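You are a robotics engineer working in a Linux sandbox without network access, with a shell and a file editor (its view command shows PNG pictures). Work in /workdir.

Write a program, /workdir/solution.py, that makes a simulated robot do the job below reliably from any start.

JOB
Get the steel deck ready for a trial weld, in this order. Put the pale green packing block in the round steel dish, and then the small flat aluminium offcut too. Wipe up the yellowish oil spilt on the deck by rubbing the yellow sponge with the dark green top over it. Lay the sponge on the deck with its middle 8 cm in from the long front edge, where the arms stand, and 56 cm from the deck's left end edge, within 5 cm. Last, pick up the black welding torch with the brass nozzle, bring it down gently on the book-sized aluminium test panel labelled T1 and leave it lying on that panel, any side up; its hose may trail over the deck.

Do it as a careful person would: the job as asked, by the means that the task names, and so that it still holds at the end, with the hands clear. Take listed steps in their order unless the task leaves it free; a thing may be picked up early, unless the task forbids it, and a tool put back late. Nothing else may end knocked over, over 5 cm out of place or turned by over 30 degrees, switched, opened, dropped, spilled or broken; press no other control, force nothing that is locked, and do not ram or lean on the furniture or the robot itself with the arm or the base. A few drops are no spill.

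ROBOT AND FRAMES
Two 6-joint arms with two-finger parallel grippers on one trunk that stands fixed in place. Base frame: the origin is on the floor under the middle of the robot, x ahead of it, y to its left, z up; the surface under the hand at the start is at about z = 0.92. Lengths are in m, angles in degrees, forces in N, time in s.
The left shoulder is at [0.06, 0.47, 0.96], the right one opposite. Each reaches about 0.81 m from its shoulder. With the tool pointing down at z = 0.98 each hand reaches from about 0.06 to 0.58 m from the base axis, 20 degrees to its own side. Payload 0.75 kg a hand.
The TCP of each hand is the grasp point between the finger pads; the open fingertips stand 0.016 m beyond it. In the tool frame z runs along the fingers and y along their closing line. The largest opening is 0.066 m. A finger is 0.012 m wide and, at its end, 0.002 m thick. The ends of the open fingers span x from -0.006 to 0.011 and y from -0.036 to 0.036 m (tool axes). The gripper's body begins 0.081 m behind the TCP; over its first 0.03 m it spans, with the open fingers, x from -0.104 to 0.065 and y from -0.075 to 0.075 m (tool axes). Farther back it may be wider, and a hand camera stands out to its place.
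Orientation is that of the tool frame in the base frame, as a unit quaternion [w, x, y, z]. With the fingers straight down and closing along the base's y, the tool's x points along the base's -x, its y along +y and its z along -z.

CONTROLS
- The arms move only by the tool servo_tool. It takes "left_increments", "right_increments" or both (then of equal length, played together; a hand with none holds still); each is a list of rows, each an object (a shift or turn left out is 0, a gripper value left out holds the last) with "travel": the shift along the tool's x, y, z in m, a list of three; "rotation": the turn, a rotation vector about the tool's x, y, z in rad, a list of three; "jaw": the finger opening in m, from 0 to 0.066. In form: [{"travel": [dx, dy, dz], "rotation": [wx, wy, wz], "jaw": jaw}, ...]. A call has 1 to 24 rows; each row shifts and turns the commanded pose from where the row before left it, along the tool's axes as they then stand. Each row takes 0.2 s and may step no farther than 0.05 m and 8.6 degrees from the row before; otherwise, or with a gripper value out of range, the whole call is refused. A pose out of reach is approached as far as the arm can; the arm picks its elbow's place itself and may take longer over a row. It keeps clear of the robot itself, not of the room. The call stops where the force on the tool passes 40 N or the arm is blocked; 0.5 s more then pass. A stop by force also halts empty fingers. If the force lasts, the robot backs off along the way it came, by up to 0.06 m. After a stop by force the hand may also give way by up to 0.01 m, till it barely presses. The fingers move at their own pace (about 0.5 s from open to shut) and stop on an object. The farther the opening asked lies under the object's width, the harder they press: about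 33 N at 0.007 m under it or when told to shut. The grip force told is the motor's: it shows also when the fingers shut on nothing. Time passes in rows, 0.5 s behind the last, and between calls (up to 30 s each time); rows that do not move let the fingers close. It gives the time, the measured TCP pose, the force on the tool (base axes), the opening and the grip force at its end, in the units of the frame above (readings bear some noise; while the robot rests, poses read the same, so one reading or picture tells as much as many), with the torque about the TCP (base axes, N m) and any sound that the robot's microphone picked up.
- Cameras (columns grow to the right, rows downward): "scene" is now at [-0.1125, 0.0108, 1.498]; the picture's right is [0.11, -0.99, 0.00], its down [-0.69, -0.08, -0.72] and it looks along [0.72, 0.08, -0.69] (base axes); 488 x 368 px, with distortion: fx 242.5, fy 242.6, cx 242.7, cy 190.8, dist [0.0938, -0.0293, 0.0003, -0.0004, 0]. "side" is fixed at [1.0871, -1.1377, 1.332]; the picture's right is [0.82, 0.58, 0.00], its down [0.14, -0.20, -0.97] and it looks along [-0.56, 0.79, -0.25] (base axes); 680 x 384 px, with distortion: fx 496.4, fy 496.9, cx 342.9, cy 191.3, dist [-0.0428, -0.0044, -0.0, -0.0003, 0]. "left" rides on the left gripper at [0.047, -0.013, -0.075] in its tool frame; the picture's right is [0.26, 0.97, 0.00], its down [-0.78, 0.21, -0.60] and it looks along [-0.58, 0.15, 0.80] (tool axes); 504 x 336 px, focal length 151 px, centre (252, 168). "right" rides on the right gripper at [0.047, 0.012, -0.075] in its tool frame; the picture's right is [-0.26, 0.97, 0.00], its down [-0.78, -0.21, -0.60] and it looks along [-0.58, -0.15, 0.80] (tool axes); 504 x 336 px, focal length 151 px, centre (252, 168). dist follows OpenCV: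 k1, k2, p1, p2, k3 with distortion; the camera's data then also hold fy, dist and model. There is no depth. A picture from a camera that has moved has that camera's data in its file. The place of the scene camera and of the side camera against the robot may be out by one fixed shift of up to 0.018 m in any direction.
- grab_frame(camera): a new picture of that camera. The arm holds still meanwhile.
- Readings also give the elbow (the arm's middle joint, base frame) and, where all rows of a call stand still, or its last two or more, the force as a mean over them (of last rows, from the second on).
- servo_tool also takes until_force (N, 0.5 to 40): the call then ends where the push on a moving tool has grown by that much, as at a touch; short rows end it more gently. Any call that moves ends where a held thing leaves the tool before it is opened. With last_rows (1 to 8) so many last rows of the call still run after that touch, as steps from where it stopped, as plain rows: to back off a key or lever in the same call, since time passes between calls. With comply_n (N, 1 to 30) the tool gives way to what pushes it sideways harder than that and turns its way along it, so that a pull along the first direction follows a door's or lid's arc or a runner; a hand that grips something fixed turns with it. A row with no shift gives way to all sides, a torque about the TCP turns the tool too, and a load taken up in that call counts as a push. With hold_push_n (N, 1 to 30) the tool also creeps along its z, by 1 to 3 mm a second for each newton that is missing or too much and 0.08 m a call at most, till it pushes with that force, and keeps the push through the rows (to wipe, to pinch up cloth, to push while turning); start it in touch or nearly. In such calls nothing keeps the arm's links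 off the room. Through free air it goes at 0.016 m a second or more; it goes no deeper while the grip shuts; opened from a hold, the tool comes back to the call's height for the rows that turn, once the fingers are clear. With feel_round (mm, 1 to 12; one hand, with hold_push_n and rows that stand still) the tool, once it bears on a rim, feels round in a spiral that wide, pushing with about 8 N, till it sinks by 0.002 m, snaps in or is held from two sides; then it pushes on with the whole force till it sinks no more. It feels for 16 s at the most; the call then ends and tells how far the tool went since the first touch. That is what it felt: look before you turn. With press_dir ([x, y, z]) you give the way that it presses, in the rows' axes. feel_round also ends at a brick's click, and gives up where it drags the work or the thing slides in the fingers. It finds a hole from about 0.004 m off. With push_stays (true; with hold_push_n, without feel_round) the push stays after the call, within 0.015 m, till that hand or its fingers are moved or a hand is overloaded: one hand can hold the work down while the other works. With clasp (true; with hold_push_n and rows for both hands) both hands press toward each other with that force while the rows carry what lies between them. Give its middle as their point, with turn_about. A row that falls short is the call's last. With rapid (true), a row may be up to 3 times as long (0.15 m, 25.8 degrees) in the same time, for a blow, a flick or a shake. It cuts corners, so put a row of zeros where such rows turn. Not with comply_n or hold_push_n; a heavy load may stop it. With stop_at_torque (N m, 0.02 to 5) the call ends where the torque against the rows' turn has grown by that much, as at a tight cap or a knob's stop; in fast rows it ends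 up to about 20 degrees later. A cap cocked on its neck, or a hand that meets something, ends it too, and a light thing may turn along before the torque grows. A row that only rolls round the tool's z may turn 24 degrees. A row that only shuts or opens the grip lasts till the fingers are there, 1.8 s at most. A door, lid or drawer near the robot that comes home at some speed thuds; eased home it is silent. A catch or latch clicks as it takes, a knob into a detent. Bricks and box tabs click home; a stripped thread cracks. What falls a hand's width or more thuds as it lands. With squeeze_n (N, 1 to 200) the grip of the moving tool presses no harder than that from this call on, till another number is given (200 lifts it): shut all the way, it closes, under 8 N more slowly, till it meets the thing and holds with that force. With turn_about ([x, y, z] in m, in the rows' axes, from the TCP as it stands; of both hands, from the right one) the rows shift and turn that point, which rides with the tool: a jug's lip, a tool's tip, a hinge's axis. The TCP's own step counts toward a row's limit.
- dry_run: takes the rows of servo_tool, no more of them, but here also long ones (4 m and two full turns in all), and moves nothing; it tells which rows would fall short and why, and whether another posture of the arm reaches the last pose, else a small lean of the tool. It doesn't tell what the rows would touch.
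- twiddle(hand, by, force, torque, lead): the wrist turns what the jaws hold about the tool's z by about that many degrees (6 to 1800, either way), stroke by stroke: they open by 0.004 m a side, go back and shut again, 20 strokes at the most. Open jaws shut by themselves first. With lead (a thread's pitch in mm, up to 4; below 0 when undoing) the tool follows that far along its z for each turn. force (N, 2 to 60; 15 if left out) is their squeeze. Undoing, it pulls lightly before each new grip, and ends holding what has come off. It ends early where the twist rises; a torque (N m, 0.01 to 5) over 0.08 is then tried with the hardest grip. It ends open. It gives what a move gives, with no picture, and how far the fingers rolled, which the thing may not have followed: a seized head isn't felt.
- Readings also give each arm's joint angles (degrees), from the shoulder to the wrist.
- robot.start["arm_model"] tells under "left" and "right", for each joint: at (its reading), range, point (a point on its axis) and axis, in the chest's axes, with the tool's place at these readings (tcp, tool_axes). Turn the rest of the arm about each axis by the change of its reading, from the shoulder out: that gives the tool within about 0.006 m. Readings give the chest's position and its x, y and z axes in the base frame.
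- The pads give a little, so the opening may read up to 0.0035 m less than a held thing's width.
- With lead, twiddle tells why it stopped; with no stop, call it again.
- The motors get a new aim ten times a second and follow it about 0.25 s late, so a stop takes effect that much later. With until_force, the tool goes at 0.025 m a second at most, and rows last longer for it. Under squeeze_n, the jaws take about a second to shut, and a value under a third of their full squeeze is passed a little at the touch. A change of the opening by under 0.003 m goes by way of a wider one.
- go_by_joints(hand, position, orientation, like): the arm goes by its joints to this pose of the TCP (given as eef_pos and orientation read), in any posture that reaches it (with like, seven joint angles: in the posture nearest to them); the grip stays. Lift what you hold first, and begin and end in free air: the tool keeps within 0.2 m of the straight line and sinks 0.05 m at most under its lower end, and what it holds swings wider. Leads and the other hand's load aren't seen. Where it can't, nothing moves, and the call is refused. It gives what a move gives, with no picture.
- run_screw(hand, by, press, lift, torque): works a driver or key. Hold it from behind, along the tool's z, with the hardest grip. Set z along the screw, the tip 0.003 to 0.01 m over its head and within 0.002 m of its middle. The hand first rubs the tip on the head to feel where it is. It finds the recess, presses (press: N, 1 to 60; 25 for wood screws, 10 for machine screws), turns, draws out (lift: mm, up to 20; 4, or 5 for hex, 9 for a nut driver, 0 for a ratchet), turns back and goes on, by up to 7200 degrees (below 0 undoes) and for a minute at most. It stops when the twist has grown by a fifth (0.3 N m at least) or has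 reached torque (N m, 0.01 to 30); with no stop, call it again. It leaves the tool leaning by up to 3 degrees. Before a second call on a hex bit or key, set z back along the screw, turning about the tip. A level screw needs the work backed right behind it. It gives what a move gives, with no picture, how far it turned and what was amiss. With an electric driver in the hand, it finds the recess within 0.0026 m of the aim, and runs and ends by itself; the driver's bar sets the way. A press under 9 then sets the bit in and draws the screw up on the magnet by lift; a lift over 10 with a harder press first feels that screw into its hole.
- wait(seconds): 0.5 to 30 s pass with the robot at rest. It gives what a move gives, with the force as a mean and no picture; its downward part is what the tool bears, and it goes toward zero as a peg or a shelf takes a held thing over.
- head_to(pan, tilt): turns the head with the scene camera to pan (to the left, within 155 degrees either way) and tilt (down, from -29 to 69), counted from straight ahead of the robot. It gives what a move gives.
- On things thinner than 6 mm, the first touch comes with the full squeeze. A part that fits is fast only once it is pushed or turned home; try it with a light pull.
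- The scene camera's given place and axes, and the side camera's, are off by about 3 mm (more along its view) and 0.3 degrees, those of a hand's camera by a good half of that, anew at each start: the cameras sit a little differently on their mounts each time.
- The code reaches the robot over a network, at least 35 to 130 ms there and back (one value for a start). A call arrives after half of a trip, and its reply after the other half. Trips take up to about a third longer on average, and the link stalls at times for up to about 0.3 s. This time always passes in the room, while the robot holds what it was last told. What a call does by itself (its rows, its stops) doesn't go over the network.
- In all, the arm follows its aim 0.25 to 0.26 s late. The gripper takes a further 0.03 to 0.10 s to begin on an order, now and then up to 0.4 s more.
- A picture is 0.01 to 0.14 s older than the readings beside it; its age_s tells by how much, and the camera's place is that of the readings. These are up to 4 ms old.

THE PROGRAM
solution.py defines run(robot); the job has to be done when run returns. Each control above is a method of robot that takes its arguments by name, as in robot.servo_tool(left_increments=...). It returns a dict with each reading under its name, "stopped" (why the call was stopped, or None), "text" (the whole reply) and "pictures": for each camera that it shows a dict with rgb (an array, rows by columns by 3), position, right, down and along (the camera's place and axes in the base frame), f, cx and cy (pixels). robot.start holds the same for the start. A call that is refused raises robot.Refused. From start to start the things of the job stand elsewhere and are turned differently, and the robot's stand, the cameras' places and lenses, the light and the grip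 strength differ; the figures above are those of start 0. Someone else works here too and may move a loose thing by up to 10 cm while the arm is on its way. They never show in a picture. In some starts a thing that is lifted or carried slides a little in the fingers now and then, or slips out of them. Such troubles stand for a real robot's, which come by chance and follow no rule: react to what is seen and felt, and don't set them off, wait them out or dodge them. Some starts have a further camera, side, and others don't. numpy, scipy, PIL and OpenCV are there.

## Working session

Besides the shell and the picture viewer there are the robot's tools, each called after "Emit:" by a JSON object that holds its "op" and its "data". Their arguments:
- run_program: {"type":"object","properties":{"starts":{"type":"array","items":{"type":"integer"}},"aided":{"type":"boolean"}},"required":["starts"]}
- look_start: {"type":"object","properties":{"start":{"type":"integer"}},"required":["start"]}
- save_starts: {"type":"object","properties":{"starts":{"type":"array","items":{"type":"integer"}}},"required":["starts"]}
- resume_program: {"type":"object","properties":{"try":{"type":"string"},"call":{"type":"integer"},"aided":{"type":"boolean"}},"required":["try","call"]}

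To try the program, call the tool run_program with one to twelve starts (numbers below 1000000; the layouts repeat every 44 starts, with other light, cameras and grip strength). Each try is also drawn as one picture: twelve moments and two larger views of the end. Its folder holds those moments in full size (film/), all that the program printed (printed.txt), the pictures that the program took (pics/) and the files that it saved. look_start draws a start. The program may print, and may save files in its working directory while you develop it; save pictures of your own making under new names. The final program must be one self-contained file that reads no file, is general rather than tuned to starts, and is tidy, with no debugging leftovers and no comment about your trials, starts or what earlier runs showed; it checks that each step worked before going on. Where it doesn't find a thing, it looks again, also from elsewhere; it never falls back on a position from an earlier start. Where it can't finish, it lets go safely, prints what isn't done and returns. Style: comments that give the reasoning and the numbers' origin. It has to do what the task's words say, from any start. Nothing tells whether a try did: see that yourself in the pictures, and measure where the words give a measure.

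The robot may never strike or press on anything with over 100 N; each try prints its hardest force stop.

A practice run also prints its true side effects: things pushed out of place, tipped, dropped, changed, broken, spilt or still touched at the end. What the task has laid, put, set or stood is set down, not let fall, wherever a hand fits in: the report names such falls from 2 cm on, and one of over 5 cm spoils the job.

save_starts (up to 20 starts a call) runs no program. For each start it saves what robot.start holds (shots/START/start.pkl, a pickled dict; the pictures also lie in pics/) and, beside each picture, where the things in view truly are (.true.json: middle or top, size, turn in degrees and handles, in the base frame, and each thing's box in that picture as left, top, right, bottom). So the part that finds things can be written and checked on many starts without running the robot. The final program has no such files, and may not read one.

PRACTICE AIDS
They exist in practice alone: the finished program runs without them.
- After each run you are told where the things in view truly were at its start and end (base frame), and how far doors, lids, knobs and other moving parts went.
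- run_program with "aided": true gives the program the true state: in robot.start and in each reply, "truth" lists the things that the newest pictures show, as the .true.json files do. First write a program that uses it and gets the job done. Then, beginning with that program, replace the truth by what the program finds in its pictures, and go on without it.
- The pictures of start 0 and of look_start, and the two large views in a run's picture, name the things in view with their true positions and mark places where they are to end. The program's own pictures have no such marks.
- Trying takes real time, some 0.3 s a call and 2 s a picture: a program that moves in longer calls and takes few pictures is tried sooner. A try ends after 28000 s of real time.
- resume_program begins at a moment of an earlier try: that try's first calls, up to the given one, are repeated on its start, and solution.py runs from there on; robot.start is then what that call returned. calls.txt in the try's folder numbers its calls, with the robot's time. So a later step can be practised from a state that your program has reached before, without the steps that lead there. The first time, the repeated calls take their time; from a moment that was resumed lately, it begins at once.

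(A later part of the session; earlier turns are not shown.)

View /workdir/v/m1.png

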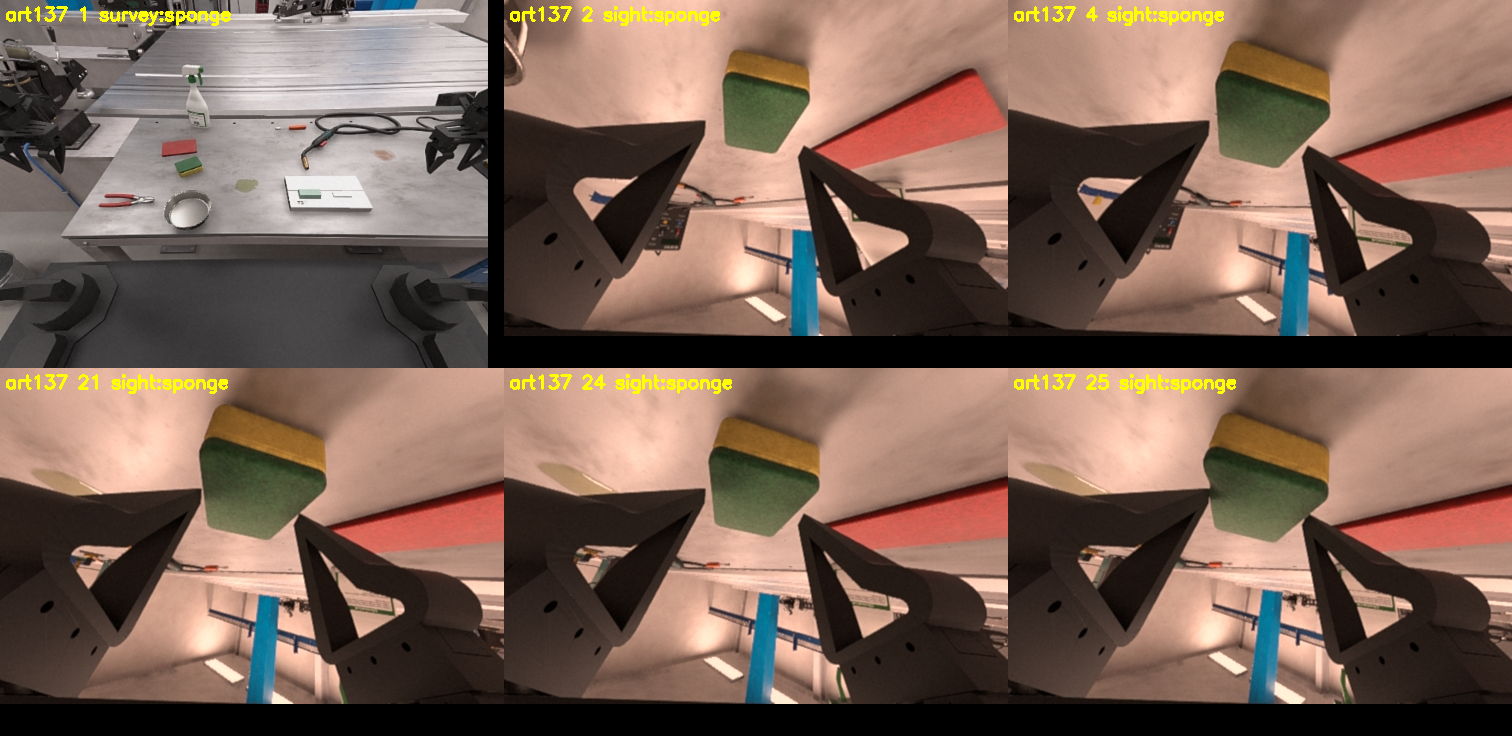

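```bash
cd /workdir; wc -l src/*; cat src/p0_head* src/p1_view* src/p2_solid*
```

```text
  112 src/p0_head.py
  138 src/p1_view.py
  141 src/p2_solid.py
  119 src/p3_edges.py
   47 src/p4_deck.py
   71 src/p5_torch.py
  269 src/p6_arm.py
  164 src/p7_plan.py
  328 src/p8_cell.py
  319 src/p9_job.py
 1708 total
"""Gets the steel deck ready for a trial weld.

The head camera surveys the deck and says roughly where things are. The arm's
readings are some millimetres and degrees off, so every grasp is then aimed
with that hand's own camera, and every height is found by touch. Each step is
checked by eye or by the grip and is tried again from a new look if it failed.

Lengths are in m, forces in N, angles in rad unless a name says degrees.
"""
from collections import Counter, namedtuple
from functools import partial

import cv2
import numpy as np
from scipy.optimize import least_squares
from scipy.spatial.transform import Rotation

DECK_Z = 0.92
UP = np.array([0.0, 0.0, 1.0])
SIDES = ("left", "right")

# The robot, from its description and its arm model.
SHOULDER = {"left": np.array([0.06, 0.47, 0.96]), "right": np.array([0.06, -0.47, 0.96])}
WRIST_TO_TCP = 0.2
ARM_LENGTH = 0.606          # upper arm and forearm, about half of it each
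# Near that stretch, friction reads as a force that stops the arm, so it works well short of it where it can.
EASY_STRETCH, TRAVEL_STRETCH, FULL_STRETCH = 0.515, 0.55, 0.572
JAW_OPEN = 0.066
TRAVEL_Z = DECK_Z + 0.13    # an empty hand at any lean clears all that lies within its reach
TIP_BEYOND_TCP = 0.016

# The things' measured sizes: length, width, height.
PANEL_SIZE = (0.26, 0.15, 0.022)
BLOCK_SIZE = (0.072, 0.040, 0.016)
OFFCUT_SIZE = (0.060, 0.024, 0.006)
SPONGE_SIZE = (0.090, 0.060, 0.032)
PANEL_Z = DECK_Z + PANEL_SIZE[2]
DISH_RIM_RADIUS, DISH_RIM_Z = 0.073, DECK_Z + 0.042
DISH_FLOOR_RADIUS, DISH_FLOOR_Z = 0.065, DECK_Z + 0.014


class Setback(Exception):
    """A step went wrong in a way that a new look and another try may mend."""


# ---------------------------------------------------------------- geometry

def turn(vector):
    """Rotation matrix of a rotation vector."""
    return cv2.Rodrigues(np.asarray(vector, float))[0]


def heading(yaw):
    """Level unit vector at this yaw."""
    return np.array([np.cos(yaw), np.sin(yaw), 0.0])


def bearing(vector):
    return float(np.arctan2(vector[1], vector[0]))


def wrap(angle, period=2 * np.pi):
    return (angle + period / 2) % period - period / 2


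def gap(a, b):
    """Level distance between two points."""
    return float(np.hypot(a[0] - b[0], a[1] - b[1]))


def at_height(point, z):
    return np.array([point[0], point[1], z])


def oblong(length, width, z=0.0, radius=0.0):
    """Outline of a level rectangle about the origin, with rounded corners if asked."""
    points = []
    for quarter, (sx, sy) in enumerate(((1, 1), (-1, 1), (-1, -1), (1, -1))):
        corner = np.array([sx * (length / 2 - radius), sy * (width / 2 - radius), z])
        steps = np.linspace(0, 1, 4) if radius else [0.0]
        points += [corner + radius * heading((quarter + s) * np.pi / 2) for s in steps]
    return np.array(points)


def box(size):
    """Corners of a box that stands on the origin."""
    return np.vstack([oblong(*size[:2]), oblong(*size)])


def lattice(xs, ys, zs=(0.0,)):
    return np.array([(x, y, z) for x in xs for y in ys for z in zs], float)


class Pose:
    """Where a thing lies: the middle of its foot, the yaw of its long axis, and its size as it lies."""

    def __init__(self, point, yaw=0.0, size=None):
        self.point = np.array(point, float)
        self.yaw = float(yaw)
        self.size = size

    def place(self, local):
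        return np.asarray(local) @ turn(self.yaw * UP).T + self.point

    def local(self, points):
        return (np.asarray(points) - self.point) @ turn(self.yaw * UP)

    def inside(self, points):
        """How far inside its outline points lie, seen from above; negative outside."""
        return (np.array(self.size[:2]) / 2 - np.abs(self.local(points)[..., :2])).min(-1)


# ---------------------------------------------------------------- pictures

def blur(image, sigma):
    return cv2.GaussianBlur(image, (0, 0), sigma)


def grow(mask, pixels):
    disc = cv2.getStructuringElement(cv2.MORPH_ELLIPSE, (2 * pixels + 1, 2 * pixels + 1))
    return cv2.dilate(mask.astype(np.uint8), disc) > 0


def filled_hull(shape, pixels):
    """A mask of the convex outline of some (column, row) pairs."""
    mask = np.zeros(shape, np.uint8)
    hull = cv2.convexHull(np.clip(np.rint(pixels * 8), -80000, 80000).astype(np.int32))
    cv2.fillConvexPoly(mask, hull, 1, shift=3)
    return mask > 0


def blobs(mask, least):
    """The connected parts of a mask that have at least so many pixels, largest first."""
    count, labels, stats, _ = cv2.connectedComponentsWithStats(mask.astype(np.uint8))
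    order = sorted(range(1, count), key=lambda i: -stats[i, cv2.CC_STAT_AREA])
    return [labels == i for i in order if stats[i, cv2.CC_STAT_AREA] >= least]


def sample(image, pixels):
    """Bilinear values at an array of (column, row) pairs; zero outside the image."""
    flat = np.asarray(pixels, np.float32).reshape(-1, 2)
    columns = 1024                              # remap takes maps of limited height only
    padded = np.resize(flat, (-(-len(flat) // columns), columns, 2))
    values = cv2.remap(image, padded, None, cv2.INTER_LINEAR)
    values = values.reshape((-1,) + image.shape[2:])[:len(flat)]
    return values.reshape(np.shape(pixels)[:-1] + image.shape[2:])


class View:
    """A picture with its camera, in colours that are measured against the grey deck."""

    def __init__(self, picture):
        self.rgb = np.asarray(picture["rgb"], np.float32)
        self.eye = np.array(picture["position"], float)
        self.axes = np.array([picture["right"], picture["down"], picture["along"]], float)
        self.focal = np.array([picture["f"], picture.get("fy", picture["f"])], float)
        self.centre = np.array([picture["cx"], picture["cy"]]) - 0.5    # to pixel indices
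        self.dist = np.array(picture.get("dist", np.zeros(5)), float)
        self.hidden = np.zeros(self.rgb.shape[:2], bool)
        self.tcp = None                         # a hand's camera: the point it errs about

    def balance(self):
        """Takes out exposure and colour cast; most of what is lit near the robot is bare metal."""
        x, y = np.meshgrid(np.arange(0.25, 0.8, 0.005), np.arange(-0.6, 0.6, 0.005))
        pixels, seen = self.look_up(np.stack([x, y, np.full_like(x, DECK_Z)], -1))
        colours = sample(self.rgb, pixels[seen]) if seen.sum() > 50 else self.rgb[~self.hidden]
        lit = colours[(colours.max(1) > 80) & (colours.max(1) < 245)]
        lit = lit if len(lit) > 50 else colours + 1
        white = np.median(lit / lit[:, 1:2], axis=0) * np.median(lit[:, 1])
        red, green, blue = np.moveaxis(blur(self.rgb, 0.7) / white.astype(np.float32), 2, 0)
        self.glare = (self.rgb.max(2) >= 250) & (self.rgb.min(2) >= 185)     # nearly white, so its tint is false
        self.light = (self.rgb / white.astype(np.float32)).mean(2)
        self.value = np.maximum(np.maximum(red, green), blue)
        self.green = (green - red) * ~self.glare
        self.yellow = (green - blue) * ~self.glare
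        return self

    def nudged(self, error):
        """Eye and axes once the hand is leant about x and y through its TCP and raised."""
        lean = turn([error[0], error[1], 0.0])
        return self.tcp + lean @ (self.eye - self.tcp) + error[2] * UP, self.axes @ lean.T

    def project(self, points, error=None):
        eye, axes = (self.eye, self.axes) if error is None else self.nudged(error)
        local = (np.asarray(points) - eye) @ axes.T
        flat = local[..., :2] / np.maximum(local[..., 2:], 1e-3)
        if self.dist.any():
            # The tangential terms come to under a fifth of a pixel. The polynomial
            # folds back far outside the picture, hence the cap on the radius.
            r2 = np.minimum((flat ** 2).sum(-1, keepdims=True), 2.2)
            flat = flat * (1 + self.dist[0] * r2 + self.dist[1] * r2 ** 2 + self.dist[4] * r2 ** 3)
        return flat * self.focal + self.centre

    def look_up(self, points, error=None):
        """The points' pixels, and which of them are in the picture and not behind the robot."""
        pixels = self.project(points, error)
        rows, columns = self.hidden.shape
        seen = (pixels >= 1).all(-1) & (pixels <= (columns - 2, rows - 2)).all(-1)
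        index = np.where(seen[..., None], np.rint(pixels), 0).astype(int)
        return pixels, seen & ~self.hidden[index[..., 1], index[..., 0]]

    def rays(self, pixels):
        flat = (np.asarray(pixels, float) - self.centre) / self.focal
        if self.dist.any():
            flat = cv2.undistortPoints(flat.reshape(-1, 1, 2), np.eye(3), self.dist).reshape(flat.shape)
        return flat @ self.axes[:2] + self.axes[2]

    def on_level(self, pixels, z):
        """Where the pixels' rays meet the level at height z; far away if they don't."""
        rays = self.rays(pixels)
        return self.eye + rays * (z - self.eye[2]) / np.minimum(rays[..., 2:], -1e-3)

    def hide(self, points, margin):
        """Marks the convex outline of these points as not showing the deck."""
        points = np.asarray(points)
        points = points[(points - self.eye) @ self.axes[2] > 0.005]
        if len(points) >= 3:
            self.hidden |= grow(filled_hull(self.hidden.shape, self.project(points)), margin)


class Map:
    """A view's level at some height, seen from straight above on a regular grid."""

    def __init__(self, view, middle, half, cell):
        self.cell = cell
        self.origin = np.array(middle, float) - (half[0], half[1], 0.0)
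        rows, columns = np.indices((int(2 * half[0] / cell) + 1, int(2 * half[1] / cell) + 1))
        self.points = self.origin + cell * np.stack([rows, columns, 0 * rows], -1)
        pixels, self.seen = view.look_up(self.points)
        self.pixels = pixels.astype(np.float32)

    def of(self, image):
        return cv2.remap(image, self.pixels, None, cv2.INTER_LINEAR, borderMode=cv2.BORDER_REPLICATE)

    def cells(self, points):
        """(column, row) pairs of points, as sample takes them."""
        return ((np.asarray(points) - self.origin) / self.cell)[..., 1::-1]


# A finger's bulk in tool axes, y counted outward from its pad; fitted round its outline in the picture.
FINGER_BULK = np.array([(x, y, z) for z, xs, ys in ((0.017, (-0.007, 0.008), (0.0, 0.004)),
                                                    (-0.03, (-0.012, 0.016), (0.0, 0.042)),
                                                    (-0.06, (-0.022, 0.021), (0.0, 0.07)))
                        for x in xs for y in ys])


def finger_bulks(jaw):
    return [(FINGER_BULK + (0, jaw / 2, 0)) * (1, sign, 1) for sign in (1, -1)]


# ---------------------------------------------------------------- the block and the sponge

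# How far a hand's lean (about x and y) and height may be from what is believed.
HAND_DOUBT = np.array([0.045, 0.045, 0.004])

BLOCK_SHAPE = np.vstack([oblong(*BLOCK_SIZE[:2]), oblong(BLOCK_SIZE[0], 0.028, BLOCK_SIZE[2])])     # its sides lean inward
FOAM_HEIGHT = 0.025             # the rest of the sponge is its green layer
SPONGE_ON_SIDE = (SPONGE_SIZE[0], SPONGE_SIZE[2], 0.066)        # it bears 3 mm outside what shows of its sides


def sponge_slice(bottom, top, quarters):
    """A layer of the sponge once it is rolled by so many quarter turns. At -1 the green faces its left."""
    points = np.vstack([oblong(*SPONGE_SIZE[:2], z - SPONGE_SIZE[2] / 2, 0.007) for z in (bottom, top)])
    return points @ turn([quarters * np.pi / 2, 0, 0]).T + (SPONGE_SIZE, SPONGE_ON_SIDE)[quarters % 2][2] / 2 * UP


def coloured_patches(view):
    """What may be the block or the sponge: (name, its green patch, the yellow foam that borders on that).

    Against the deck, the block is about half as much yellower as it is greener,
    the sponge's top 0.8 times as much, and the torch's teal rings hardly at all.
    At a grazing angle the sponge's top pales to the block's tint; its foam still tells.
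    """
    least = 8 if view.tcp is None else 40
    shade = np.maximum(view.value, 0.3)             # divided by this, colours are alike in light and shade
    greenness = view.green / shade * ~view.hidden
    yellow = (view.yellow / shade > 0.28) & (greenness < 0.065) & (view.green > -0.6 * view.yellow) & ~view.hidden
    foams, blank = blobs(yellow, least // 2), np.zeros_like(yellow)
    for patch in blobs(greenness > 0.065, least):
        strong = patch & (view.green >= np.median(view.green[patch]))
        tint = np.median(view.yellow[strong]) / np.median(view.green[strong])
        depth, near = np.median(greenness[strong]), grow(patch, 2)
        foam = np.any([blank] + [foam for foam in foams if (foam & near).any()], axis=0)
        # A little under half the colour's strength marks the outline however soft the picture is.
        for core in blobs(patch & (greenness > 0.4 * np.median(greenness[patch])), least)[:1]:
            if 0.2 < tint < 0.66 and 0.08 < depth < 0.27 and foam.sum() < 0.25 * patch.sum():
                # A lamp's glare may wash out its top, and leave only its sides in colour.
                yield "block", core | filled_hull(core.shape, np.argwhere(core)[:, ::-1]) & grow(view.glare, 1), blank
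            elif 0.2 < tint and (foam.any() or 0.55 < tint < 1.3 and depth > 0.16):
                yield "sponge", core, foam
    for foam in foams:
        if foam.sum() > 8 * least:
            yield "sponge", blank, foam


def outline_of(view, patch):
    """Pixels round a patch, without those where the robot or the picture's frame cuts it."""
    fine = cv2.resize(blur(patch.astype(np.float32), 0.7), None, fx=3, fy=3) > 0.5
    contours, _ = cv2.findContours(fine.astype(np.uint8), cv2.RETR_EXTERNAL, cv2.CHAIN_APPROX_NONE)
    if not contours:
        return np.zeros((0, 2))
    pixels = (max(contours, key=len)[::3, 0] + 0.5) / 3 - 0.5
    cut = grow(view.hidden, 2)
    cut[:2] = cut[-2:] = cut[:, :2] = cut[:, -2:] = True
    index = np.rint(pixels).astype(int)
    return pixels[~cut[index[:, 1], index[:, 0]]]


def hull_distance(corners, pixels):
    """How far each pixel lies outside (positive) the convex outline of the corners."""
    hull = corners[cv2.convexHull(corners.astype(np.float32), returnPoints=False)[:, 0]]
    sides = np.roll(hull, -1, 0) - hull
    normals = sides[:, ::-1] * (1, -1) / (np.linalg.norm(sides, axis=1, keepdims=True) + 1e-9)
    return (pixels @ normals.T - (hull * normals).sum(1)).max(1)


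def overlap(view, corners, patch):
    """The share that a patch and the convex outline of these pixels have in common."""
    drawn = filled_hull(patch.shape, corners) & ~view.hidden
    return (drawn & patch).sum() / (drawn | patch).sum()


def fit_shape(view, parts, size, z):
    """Fits a thing that stands at height z. Its parts are pairs of a patch and the convex shape that makes it.

    Seen from a hand, the known size and the perspective also tell how the hand
    truly leans and how high it is. Returns a score (the overlap of shapes and
    patches, less a toll on an unlikely error), the pose and that error of the hand.
    """
    patches, shapes = zip(*parts)
    outlines = [outline_of(view, patch) for patch in patches]
    if min(map(len, outlines)) < 8:
        return 0.0, None, None
    middle = view.on_level(np.argwhere(patches[0]).mean(0)[::-1], z + shapes[0][:, 2].mean())
    # Neighbouring outline pixels err together, so they count as about 40 findings.
    weight = min(1.0, np.sqrt(40 / sum(map(len, outlines)))) / 0.6
    free = 3 if view.tcp is None else 6

    def corners(q):
        return [view.project(Pose((q[0], q[1], z), q[2]).place(shape), q[3:] if len(q) > 3 else None) for shape in shapes]

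    def misfit(q):
        off = np.hstack(list(map(hull_distance, corners(q), outlines)))
        return np.r_[weight * off / (1 + (off / 1.5) ** 2) ** 0.25, q[3:] / HAND_DOUBT[:len(q) - 3]]

    scale = np.r_[0.002, 0.002, 0.05, HAND_DOUBT / 3]
    lopsided = abs(shapes[-1][:, 1].mean()) > 0.001
    fits = [least_squares(misfit, (middle[0], middle[1], yaw), x_scale=scale[:3], max_nfev=15)
            for yaw in np.arange(8 if lopsided else 4) * np.pi / 4]
    # A hand's lean can make the wrong way round look best at first, so the runner-up is followed too.
    fits = [least_squares(misfit, np.r_[fit.x, np.zeros(free - 3)], x_scale=scale[:free], max_nfev=30)
            for fit in sorted(fits, key=lambda fit: fit.cost)[:1 if view.tcp is None else 3]]
    q = min(fits, key=lambda fit: fit.cost).x
    error = np.r_[q[3:], np.zeros(6 - free)]
    score = np.mean([overlap(view, drawn, patch) for drawn, patch in zip(corners(q), patches)])
    return score - 0.01 * ((error / HAND_DOUBT) ** 2).sum(), Pose((q[0], q[1], z), q[2], size), error


def best_fit(view, options, z, near, reach):
    """The best of some (parts, size) options that lie within reach of a point: (score, pose, hand error)."""
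    best = (0.0, None, None)
    for parts, size in options:
        if best[0] < 0.85 and gap(view.on_level(np.argwhere(parts[0][0]).mean(0)[::-1], z + size[2] / 2), near) < reach:
            best = max(best, fit_shape(view, parts, size, z), key=lambda fit: fit[0])
    return best


def find_block(view, z, near, reach):
    parts = [(patch, BLOCK_SHAPE) for name, patch, _ in coloured_patches(view) if name == "block"]
    if z == DISH_FLOOR_Z:
        # The dish may mirror the block's colour, but far more dimly than its lit faces, or its top alone, show it.
        cores = [blobs(patch & (view.green > 0.5 * np.percentile(view.green[patch], 95)), 1)[0] for patch, _ in parts]
        parts += [(core, shape) for core in cores for shape in (BLOCK_SHAPE, BLOCK_SHAPE[4:])]
    return best_fit(view, [([part], BLOCK_SIZE) for part in parts], z, near, reach)


def find_sponge(view, z, near, reach):
    """Fits its whole outline, and that of the layer that faces the camera. After a fall it may lie any way up."""
    options = []
    for name, green, foam in coloured_patches(view):
        if name != "sponge":
            continue
        whole = ~grow(~grow(green | foam, 2), 2)
        layers = {"green": (green, FOAM_HEIGHT, SPONGE_SIZE[2]), "foam": (foam, 0.0, FOAM_HEIGHT)}
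        for quarters, layer in ((0, "green"), (-1, "green"), (-1, "foam"), (2, "foam")):
            patch, bottom, top = layers[layer]
            parts = [(whole, sponge_slice(0.0, SPONGE_SIZE[2], quarters)), (patch, sponge_slice(bottom, top, quarters))]
            options.append((parts, SPONGE_ON_SIDE if quarters % 2 else SPONGE_SIZE))
    return best_fit(view, options, z, near, reach)
```

```bash
cd /workdir; cat src/p6_arm* src/p7_plan*
```

```text
# ---------------------------------------------------------------- the arms

def tool_axes(yaw, pitch=0.0, roll=0.0):
    """Fingers down and closing across yaw, then leant forward (pitch) and to the left (roll)."""
    return turn(yaw * UP) @ turn([roll, 0, 0]) @ turn([0, -pitch, 0]) @ np.diag([-1.0, 1.0, -1.0])


def nearer_side(point):
    return min(SIDES, key=lambda side: gap(point, SHOULDER[side]))


def stretch(side, points, axes):
    """Distance from the shoulder to the wrist with the TCP at these points."""
    return np.linalg.norm(points - WRIST_TO_TCP * axes[:, 2] - SHOULDER[side], axis=-1)


def wrist_bend(side, points, axes):
    """The sine of the angle by which the fingers point below the forearm's line, with the TCP at these points."""
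    wrist = points - WRIST_TO_TCP * axes[:, 2] - SHOULDER[side]
    span, level = np.linalg.norm(wrist, axis=-1), np.linalg.norm(wrist[..., :2], axis=-1)
    slope = np.arctan2(wrist[..., 2], level) - np.arccos(np.minimum(span / ARM_LENGTH, 1.0))
    return np.sin(slope) * (wrist[..., :2] @ axes[:2, 2]) / level - np.cos(slope) * axes[2, 2]


def drawn_in(side, point, axes, most=TRAVEL_STRETCH):
    """The point, moved level toward the shoulder until the stretch is no more than this."""
    wrist = point - WRIST_TO_TCP * axes[:, 2] - SHOULDER[side]
    excess = np.hypot(wrist[0], wrist[1]) - np.sqrt(most ** 2 - wrist[2] ** 2)
    return point - max(excess, 0.0) * heading(bearing(wrist))


class Arm:
    """One arm. Poses are where the hand truly is, as far as its error has been seen."""

    def __init__(self, robot, side):
        self.robot, self.side = robot, side
        self.reading = robot.start
        self.aim, self.aim_axes = self.read_pose()      # what the servo was last told
        self.error = np.zeros(3)                        # lean about x and y, and rise
        self.camera_offsets = []                        # seen along the closing line
        self.load = None                                # corners of what it holds, in tool axes
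        self.held_width = 0.0
        self.parked = False

    def read_pose(self):
        w, x, y, z = self.reading[self.side + "_orientation"]
        return np.array(self.reading[self.side + "_eef_pos"]), Rotation.from_quat([x, y, z, w]).as_matrix()

    @property
    def lean(self):
        return turn([self.error[0], self.error[1], 0.0])

    @property
    def point(self):
        return self.read_pose()[0] + self.error[2] * UP

    @property
    def axes(self):
        return self.lean @ self.read_pose()[1]

    @property
    def yaw(self):
        return bearing(np.cross(self.axes[:, 1], UP))

    @property
    def jaw(self):
        return self.reading[self.side + "_gripper_width"]

    @property
    def grip_force(self):
        return self.reading[self.side + "_grasp_force"]

    def rows(self, aim, aim_axes, stride, jaw=None):
        """Rows for a straight way from the present aim to a new one, which is noted as told."""
        spin = Rotation.from_matrix(self.aim_axes.T @ aim_axes).as_rotvec()
        shift = aim - self.aim
        count = int(max(1, np.ceil(np.linalg.norm(shift) / stride), np.ceil(np.linalg.norm(spin) / 0.14)))
        rows = [{"travel": (shift / count @ self.aim_axes @ turn(spin * i / count)).tolist(),
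                 "rotation": (spin / count).tolist()} for i in range(count)]
        if jaw is not None:
            rows[0]["jaw"] = float(np.clip(jaw, 0.0, JAW_OPEN))
        self.aim, self.aim_axes = np.array(aim, float), aim_axes
        return rows

    def play(self, rows, **options):
        """Sends the rows; returns why they were stopped, if they were."""
        self.parked = False
        for first in range(0, len(rows), 24):
            self.reading = self.robot.servo_tool(**{self.side + "_increments": rows[first:first + 24]}, **options)
            stopped = self.reading["stopped"] or ("out of reach" if "out of reach" in self.reading["text"] else None)
            if stopped or "hold_push_n" in options:
                self.aim, self.aim_axes = self.read_pose()      # these leave the servo aiming where the tool is
            self.check_hold()
            if stopped:
                return stopped
        return None

    def drive(self, aim, aim_axes, stride, jaw=None, **options):
        """Takes the aim straight to a new one; returns why the arm was stopped, if it was."""
        for _ in range(5):
            stopped = self.play(self.rows(aim, aim_axes, stride, jaw), **options)
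            # Soft foam that only shifts in the fingers is also reported as gone. The grip says that it isn't.
            if "left the tool" not in (stopped or ""):
                return stopped
            self.reading = self.robot.wait(seconds=1.0)     # till the fingers rest, or the next move is stopped too
        return None

    def move(self, point, axes=None, jaw=None, stride=0.04, **options):
        axes = self.aim_axes if axes is None else self.lean.T @ axes
        return self.drive(np.asarray(point) - self.error[2] * UP, axes, stride, jaw, **options)

    def shift(self, by, stride=0.04):
        return self.drive(self.aim + by, self.aim_axes, stride)

    def set_jaw(self, jaw, **options):
        return self.drive(self.aim, self.aim_axes, 1.0, jaw, **options)

    def settle(self, point, within=0.002, tries=3, slack=0.0):
        """Friction and sag leave the tool up to 20 mm off its aim; this moves the aim to make up.

        Up to slack, an error in height is left as it is.
        """
        for _ in range(tries):
            off = point - self.point
            off[2] -= np.clip(off[2], -slack, slack)
            if np.linalg.norm(off) < within or self.shift(0.85 * off * min(1.0, 0.02 / np.linalg.norm(off))):
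                return

    def go(self, point, axes=None, jaw=None, stride=0.04):
        """A move through free air. Friction alone may stop one, so it gets a second, slower try."""
        axes = self.lean @ self.aim_axes if axes is None else axes
        if self.move(point, axes, jaw, stride) and self.move(point, axes, jaw, stride / 2):
            raise Setback(f"the {self.side} arm was stopped on its way")

    def rise(self, z, stride=0.02):
        """Up to this height by the readings: on its way up the tool trails its aim, the more so with a load."""
        most = max(stretch(self.side, self.point, self.axes) - 0.003, TRAVEL_STRETCH)      # as near plumb as it can
        for _ in range(5):
            if self.point[2] > z - 0.004:
                return
            self.shift(drawn_in(self.side, at_height(self.point, z + 0.004), self.axes, most) - self.point, stride)

    def travel(self, point, axes, jaw):
        """Takes the empty hand up, across above everything, and down to this pose."""
        self.rise(TRAVEL_Z - 0.02)
        if gap(point, self.point) > 0.03 or np.trace(axes.T @ self.axes) < 2.9:
            self.go(drawn_in(self.side, at_height(point, max(point[2], TRAVEL_Z)), axes), axes, jaw)
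        self.go(point, axes, jaw, 0.02)

    def park(self):
        """Out of the head camera's way and the other arm's."""
        if self.parked:
            return
        self.rise(TRAVEL_Z - 0.02)
        self.error = np.zeros(3)                # it goes with the posture
        point, axes = SHOULDER[self.side] + (0.21, 0.0, 0.19), tool_axes(0.0)
        self.go(point, axes, JAW_OPEN)
        # After a stop, the aim is known only to a degree or so. A move by joints sets it exactly.
        x, y, z, w = Rotation.from_matrix(axes).as_quat()
        self.reading = self.robot.go_by_joints(hand=self.side, position=point.tolist(), orientation=[w, x, y, z],
                                               like=self.reading[self.side + "_joint angles"])
        self.parked = True

    def lower(self, z, touch=4.5):
        """Comes straight down, in short steps, on what should stop the TCP at about height z.

        On the way down, friction alone reads as 5 to 9 N upward. A touch is so many
        newtons beyond what the last free steps read; a 4 mm step adds up to 9 more.
        """
        free = 11.0
        while self.point[2] > z - 0.02:
            before = self.point[2]
            step = np.clip(before - (z + 0.01), 0.004, 0.012)
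            stopped = self.shift(-step * UP)
            push = self.reading[self.side + "_contact_force"][2]
            if stopped or push > free + touch:
                self.shift(0.004 * UP)          # friction keeps it there, but now barely pressing
                return
            if before - self.point[2] > 0.75 * step:
                free = np.clip(push, 6.0, free)

    def shut(self, jaw, squeeze, thing):
        """Closes on a thing, and from now on watches that it stays."""
        for _ in range(4):
            self.set_jaw(jaw, squeeze_n=squeeze)
            self.set_jaw(jaw)                   # lets a soft grip finish closing
            if self.jaw < thing.size[1] + 0.003:
                break
            self.shift(0.003 * UP)              # the tips drag on the ground, which is enough to stall it
        self.load = (thing.place(box(thing.size)) - self.point) @ self.axes
        self.held_width = self.jaw
        self.check_hold()

    def check_hold(self):
        if self.load is None:
            return
        # Fingers that were told to stop at a width show a loss by their force alone.
        if self.jaw < 0.5 * self.held_width or self.grip_force < 1.5:
            self.load = None
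            raise Setback(f"the {self.side} hand lost its grip")

    def open_to(self, jaw):
        for _ in range(3):
            self.set_jaw(jaw, squeeze_n=200)
            if self.jaw > jaw - 0.001:
                return
            # The tips are dragging. A change of under 3 mm would not be made, hence the step back.
            self.drive(self.aim + 0.003 * UP, self.aim_axes, 1.0, min(self.jaw, jaw - 0.005))

    def release(self, jaw=JAW_OPEN):
        """Opens to this width, rises clear of what it held, and draws back along the fingers."""
        self.load, z = None, self.point[2]
        if jaw < JAW_OPEN:
            self.set_jaw(jaw - 0.005, squeeze_n=200)        # a first little way lets a hard thing settle
        for _ in range(5):
            self.open_to(jaw)
            self.rise(z + 0.04, 0.01)
            if jaw < JAW_OPEN:
                break
            # The sponge is light and as wide as the opening, so it may cling. A pinch tells, and squares it up.
            self.set_jaw(0.04)
            if self.grip_force < 2.5:
                break
            # Opened 10 mm above the deck, it isn't wedged askew between the deck and the pads.
            for _ in range(12):
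                if self.point[2] < z + 0.012 or self.shift(-0.006 * UP):
                    break
        self.drive(self.aim - 0.03 * self.axes[:, 2], self.aim_axes, 0.015, jaw)

    def hide_in(self, view):
        """Marks where this arm may stand in the head camera's picture."""
        cube = lattice((-1, 1), (-1, 1), (-1, 1))
        joints = (SHOULDER[self.side], np.array(self.reading[self.side + "_elbow"]),
                  self.point - WRIST_TO_TCP * self.axes[:, 2])
        for near, far in zip(joints, joints[1:]):
            view.hide(np.vstack([near + 0.035 * cube, far + 0.035 * cube]), 1)
        hand = np.vstack([cube * (0.075, 0.08, 0.06) - (0.02, 0, 0.14), cube * (0.01, 0.04, 0) + (0, 0, 0.016)])
        for bulk in [hand] + ([] if self.load is None else [self.load]):
            view.hide(bulk @ self.axes.T + self.point, 3)

    def check_camera(self, view):
        """The camera sits a little off on its mount; the open fingers' inner edges show how far."""
        point, axes = self.read_pose()
        x, y = np.meshgrid(np.linspace(-0.002, 0.004, 7), np.arange(0.028, 0.041, 0.0001))
        edges = []
        for sign in (1, -1):
            across = np.stack([x, sign * y, np.full_like(x, TIP_BEYOND_TCP)], -1) @ axes.T + point
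            light = sample(view.rgb.mean(2), view.project(across)).mean(1) + 1
            fall = np.log(light[:-12] / light[12:])
            if fall.max() < 0.5:
                return                  # something dark lies behind the fingertip
            edges.append(sign * np.average(y[6:-6, 0], weights=np.maximum(fall - fall.max() / 2, 0)))
        if abs(edges[0] - edges[1] - JAW_OPEN) < 0.005:
            self.camera_offsets.append(np.mean(edges))

    def look(self):
        view = View(self.robot.grab_frame(camera=self.side)["pictures"][self.side])
        if self.jaw > JAW_OPEN - 0.0005:
            self.check_camera(view)
        view.tcp, axes = self.read_pose()
        view.eye -= axes[:, 1] * np.median(self.camera_offsets or [0.0])
        view.eye, view.axes = view.nudged(self.error)
        view.tcp = self.point
        for bulk in finger_bulks(self.jaw) + ([] if self.load is None else [self.load]):
            view.hide(bulk @ self.axes.T + self.point, 4)
        view.hidden[300:] = True        # the gripper's own body may show along the lower border
        return view.balance()


# ---------------------------------------------------------------- choosing grips and places

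# How a thing is taken: the opening beforehand, the share of its width that the
# fingers are told to close to, their force, how far their tips stay above the
# ground, the range of pitch and the most roll in degrees, and the places along it.
Hold = namedtuple("Hold", "jaw shut_to squeeze tip_rise pitches roll offsets")
HOLDS = {
    # Only at their very foot do the block's sloping sides give a hold, and a hard squeeze shoots it out.
    "block": Hold(0.058, 0.0, 8, 0.0, (0, 45), 0, (0.0,)),
    # A rolled hand would pass over the 6 mm offcut with one fingertip.
    "offcut": Hold(0.056, 0.0, 200, 0.0, (0, 45), 5, (0.0,)),
    # Squashed to 0.58 the foam pushes back with 7 N. The tips must not scrape when wiping.
    # It is as wide as the opening: well pitched fingers slide on, while steep or rolled ones tip it over.
    "sponge": Hold(JAW_OPEN, 0.58, 200, 0.011, (35, 55), 5, (0.0, -0.01, -0.02, -0.028)),
    "nozzle": Hold(0.05, 0.0, 200, 0.0, (0, 45), 15, (0.012,)),
    # The trigger ends 30 mm ahead of the rings; a finger pitched further would press it.
    "torch": Hold(JAW_OPEN, 0.0, 200, 0.0, (0, 15), 20, (RINGS_AT[0],)),
    # Shut fingers that press on a thing from above.
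    "top": Hold(0.0, 0.0, 200, 0.0, (0, 45), 0, (0.0,)),
}

# The gripper's body in tool axes, from the robot's description with 5 mm to spare.
BODY = np.vstack([lattice(np.linspace(-0.109, 0.07, 8), np.linspace(-0.08, 0.08, 7), (-0.076,)),
                  lattice((0.07,), np.linspace(-0.08, 0.08, 7), (-0.105, -0.135))])
# A finger is a wedge: points on its back, with y counted from its pad.
FINGER_BACK = np.array([(x, y, z) for y, z in ((0.002, 0.016), (0.012, 0.0), (0.025, -0.024), (0.04, -0.055))
                        for x in (-0.007, 0.009)])


def heights(things, points):
    """The height of what stands under each point. The one thing without a size is the round dish."""
    top = np.full(np.shape(points)[:-1], DECK_Z)
    for thing in things:
        if thing.size is None:
            radius = np.linalg.norm((points - thing.point)[..., :2], axis=-1)
            z = np.interp(radius, (DISH_FLOOR_RADIUS, DISH_RIM_RADIUS, DISH_RIM_RADIUS + 0.006),
                          (DISH_FLOOR_Z, DISH_RIM_Z, DISH_RIM_Z), right=DECK_Z)
        else:
            z = np.where(thing.inside(points) > -0.003, thing.point[2] + thing.size[2], DECK_Z)
        top = np.maximum(top, z)
    return top


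def excess(amount, unit):
    """A cost that is nothing up to zero, and grows from there with the square."""
    return (np.maximum(amount, 0.0) / unit) ** 2


def footprint(size, margin=0.0):
    return lattice(np.linspace(-1, 1, 7) * (size[0] / 2 + margin), np.linspace(-1, 1, 5) * (size[1] / 2 + margin))


def facing(side, pose):
    """The pose of a thing whose ends are alike, with the yaw that points away from this shoulder."""
    outward = bearing(pose.point - SHOULDER[side])
    return Pose(pose.point, outward + wrap(pose.yaw - outward, np.pi), pose.size)


class Grip:
    """How a hand stands to a thing. Kept from pick to place, it sets the thing down level."""

    def __init__(self, name, side, pitch, roll=0.0, offset=0.0):
        self.name, self.side, self.hold = name, side, HOLDS[name]
        self.pitch, self.roll, self.offset = pitch, roll, offset

    def fingers(self, jaw):
        return np.vstack([(FINGER_BACK + (0, jaw / 2, 0)) * (1, sign, 1) for sign in (1, -1)])

    def axes(self, yaw):
        return tool_axes(yaw, self.pitch, self.roll)

    def point(self, pose, jaw):
        """The TCP that puts the fingertips at their height over the thing's foot, and neither below it."""
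        axes = self.axes(0.0)
        lower_tip = -(self.fingers(jaw) @ axes[2]).min()
        return pose.place((self.offset, 0.0, max(lower_tip, TIP_BEYOND_TCP + self.hold.tip_rise)))

    def squared(self):
        """The grip once the thing is lifted: flat sides turn square to the pads."""
        return self.leant(0.0, -self.roll)

    def leant(self, pitch, roll=0.0):
        return Grip(self.name, self.side, self.pitch + pitch, self.roll + roll, self.offset)

    def strain(self, spots, yaw, things, size=None):
        """How awkward it is to take a thing at these spots, or to put one of this size there.

        About 1 is easy; infinite is out of reach or would run into something.
        """
        jaw = self.hold.jaw if size is None else min(size[1] + 0.008, JAW_OPEN)
        axes, frame = self.axes(yaw), Pose(np.zeros(3), yaw)
        tcp = self.point(frame, jaw)
        bulk = np.vstack([BODY, self.fingers(jaw)]) @ axes.T + tcp
        if size is not None:
            bulk = np.vstack([bulk, frame.place(footprint(size))])
        spots = np.atleast_2d(spots)
        span, bend = stretch(self.side, spots + tcp, axes), wrist_bend(self.side, spots + tcp, axes)
        outward = spots - SHOULDER[self.side]
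        twist = np.abs(wrap(yaw - np.arctan2(outward[:, 1], outward[:, 0])))
        # With the fingers in line with the forearm, the wrist flips over and runs into its end stops.
        reached = (span < FULL_STRETCH) & (bend > 0.17) & (twist < 2.6)
        clash = np.full(len(spots), np.inf)
        if reached.any():
            bulk = spots[reached, None] + bulk
            clash[reached] = (heights(things, bulk) - bulk[..., 2]).max(1)
        cost = ((self.pitch / 0.45) ** 2 + 2 * abs(self.roll) / np.radians(max(self.hold.roll, 5)) + 60 * max(-self.offset, 0)
                + excess(span - EASY_STRETCH, 0.03) + excess(0.35 - bend, 0.1) + 0.2 * twist ** 2 + np.maximum(clash, 0) / 0.005)
        return np.where(clash < 0.01, cost, np.inf)


def grips_for(name, pose, things):
    """Ways to take a thing, easiest first: (strain, grip, the pose with the hand's yaw).

    Of each hand and pitch, only the plain grip and the easiest rolled or shifted one are kept.
    """
    hold, ways = HOLDS[name], {}
    for side in SIDES:
        if gap(pose.point, SHOULDER[side]) > FULL_STRETCH + WRIST_TO_TCP + 0.03:
            continue
        faced = pose if name in ("torch", "nozzle") else facing(side, pose)
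        for pitch, roll, offset in lattice(np.arange(hold.pitches[0], hold.pitches[1] + 1, 5),
                                           np.arange(-hold.roll, hold.roll + 1, 5), hold.offsets):
            grip = Grip(name, side, np.radians(pitch), np.radians(roll), offset)
            strain, kind = float(grip.strain(faced.point, faced.yaw, things)[0]), (side, pitch, roll != 0 or offset < 0)
            if strain < ways.get(kind, [np.inf])[0]:
                ways[kind] = (strain, grip, faced)
    return sorted(ways.values(), key=lambda way: way[0])


def easiest(grip, size, places, things):
    """Of some (spots, yaw, drawbacks) places, the one where a thing of this size is put most easily: (cost, pose)."""
    best = (np.inf, None)
    for spots, yaw, drawbacks in places:
        costs = drawbacks + grip.strain(spots, yaw, things, size)
        if costs.min() < best[0]:
            best = (costs.min(), Pose(np.atleast_2d(spots)[costs.argmin()], yaw, size))
    return best


def wipe_path(grip, size, oil, things):
    """Poses of the sponge that take it over all of the oil: (cost, poses)."""
    middle = (oil.min(0) + oil.max(0)) / 2
    best = (np.inf, None)
    for yaw in bearing(middle - SHOULDER[grip.side]) + np.radians(np.arange(-90, 91, 15)):
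        frame = Pose(middle, yaw)
        # The sponge's ends go 18 mm past the oil, for what the cameras and the
        # arm are off. The strokes go sideways till its middle is at the oil's edge.
        half = np.abs(frame.local(oil)).max(0)
        along, across = max(half[0] + 0.018 - size[0] / 2, 0.008), max(half[1], 0.025)
        turns = [(0, 0), (0, 1), (0, -1), (1, -1), (1, 1), (-1, 1), (-1, -1), (1, -1), (1, 1), (0, 1), (0, -1),
                 (-1, -1), (-1, 1), (0, 0)]
        shares = np.linspace(1, 0, 6)
        cost, poses = 0.0, []
        for u, v in turns:
            # A stroke is cut short where it would leave the reach or meet something.
            spots = frame.place(shares[:, None] * (u * along, v * across, 0.0))
            strain = grip.strain(spots, yaw, things, size) + 10 * (1 - shares)
            cost += strain.min() / len(turns)
            poses.append(Pose(spots[strain.argmin()], yaw, size))
        if cost < best[0]:
            best = (cost, poses)
    return best
```

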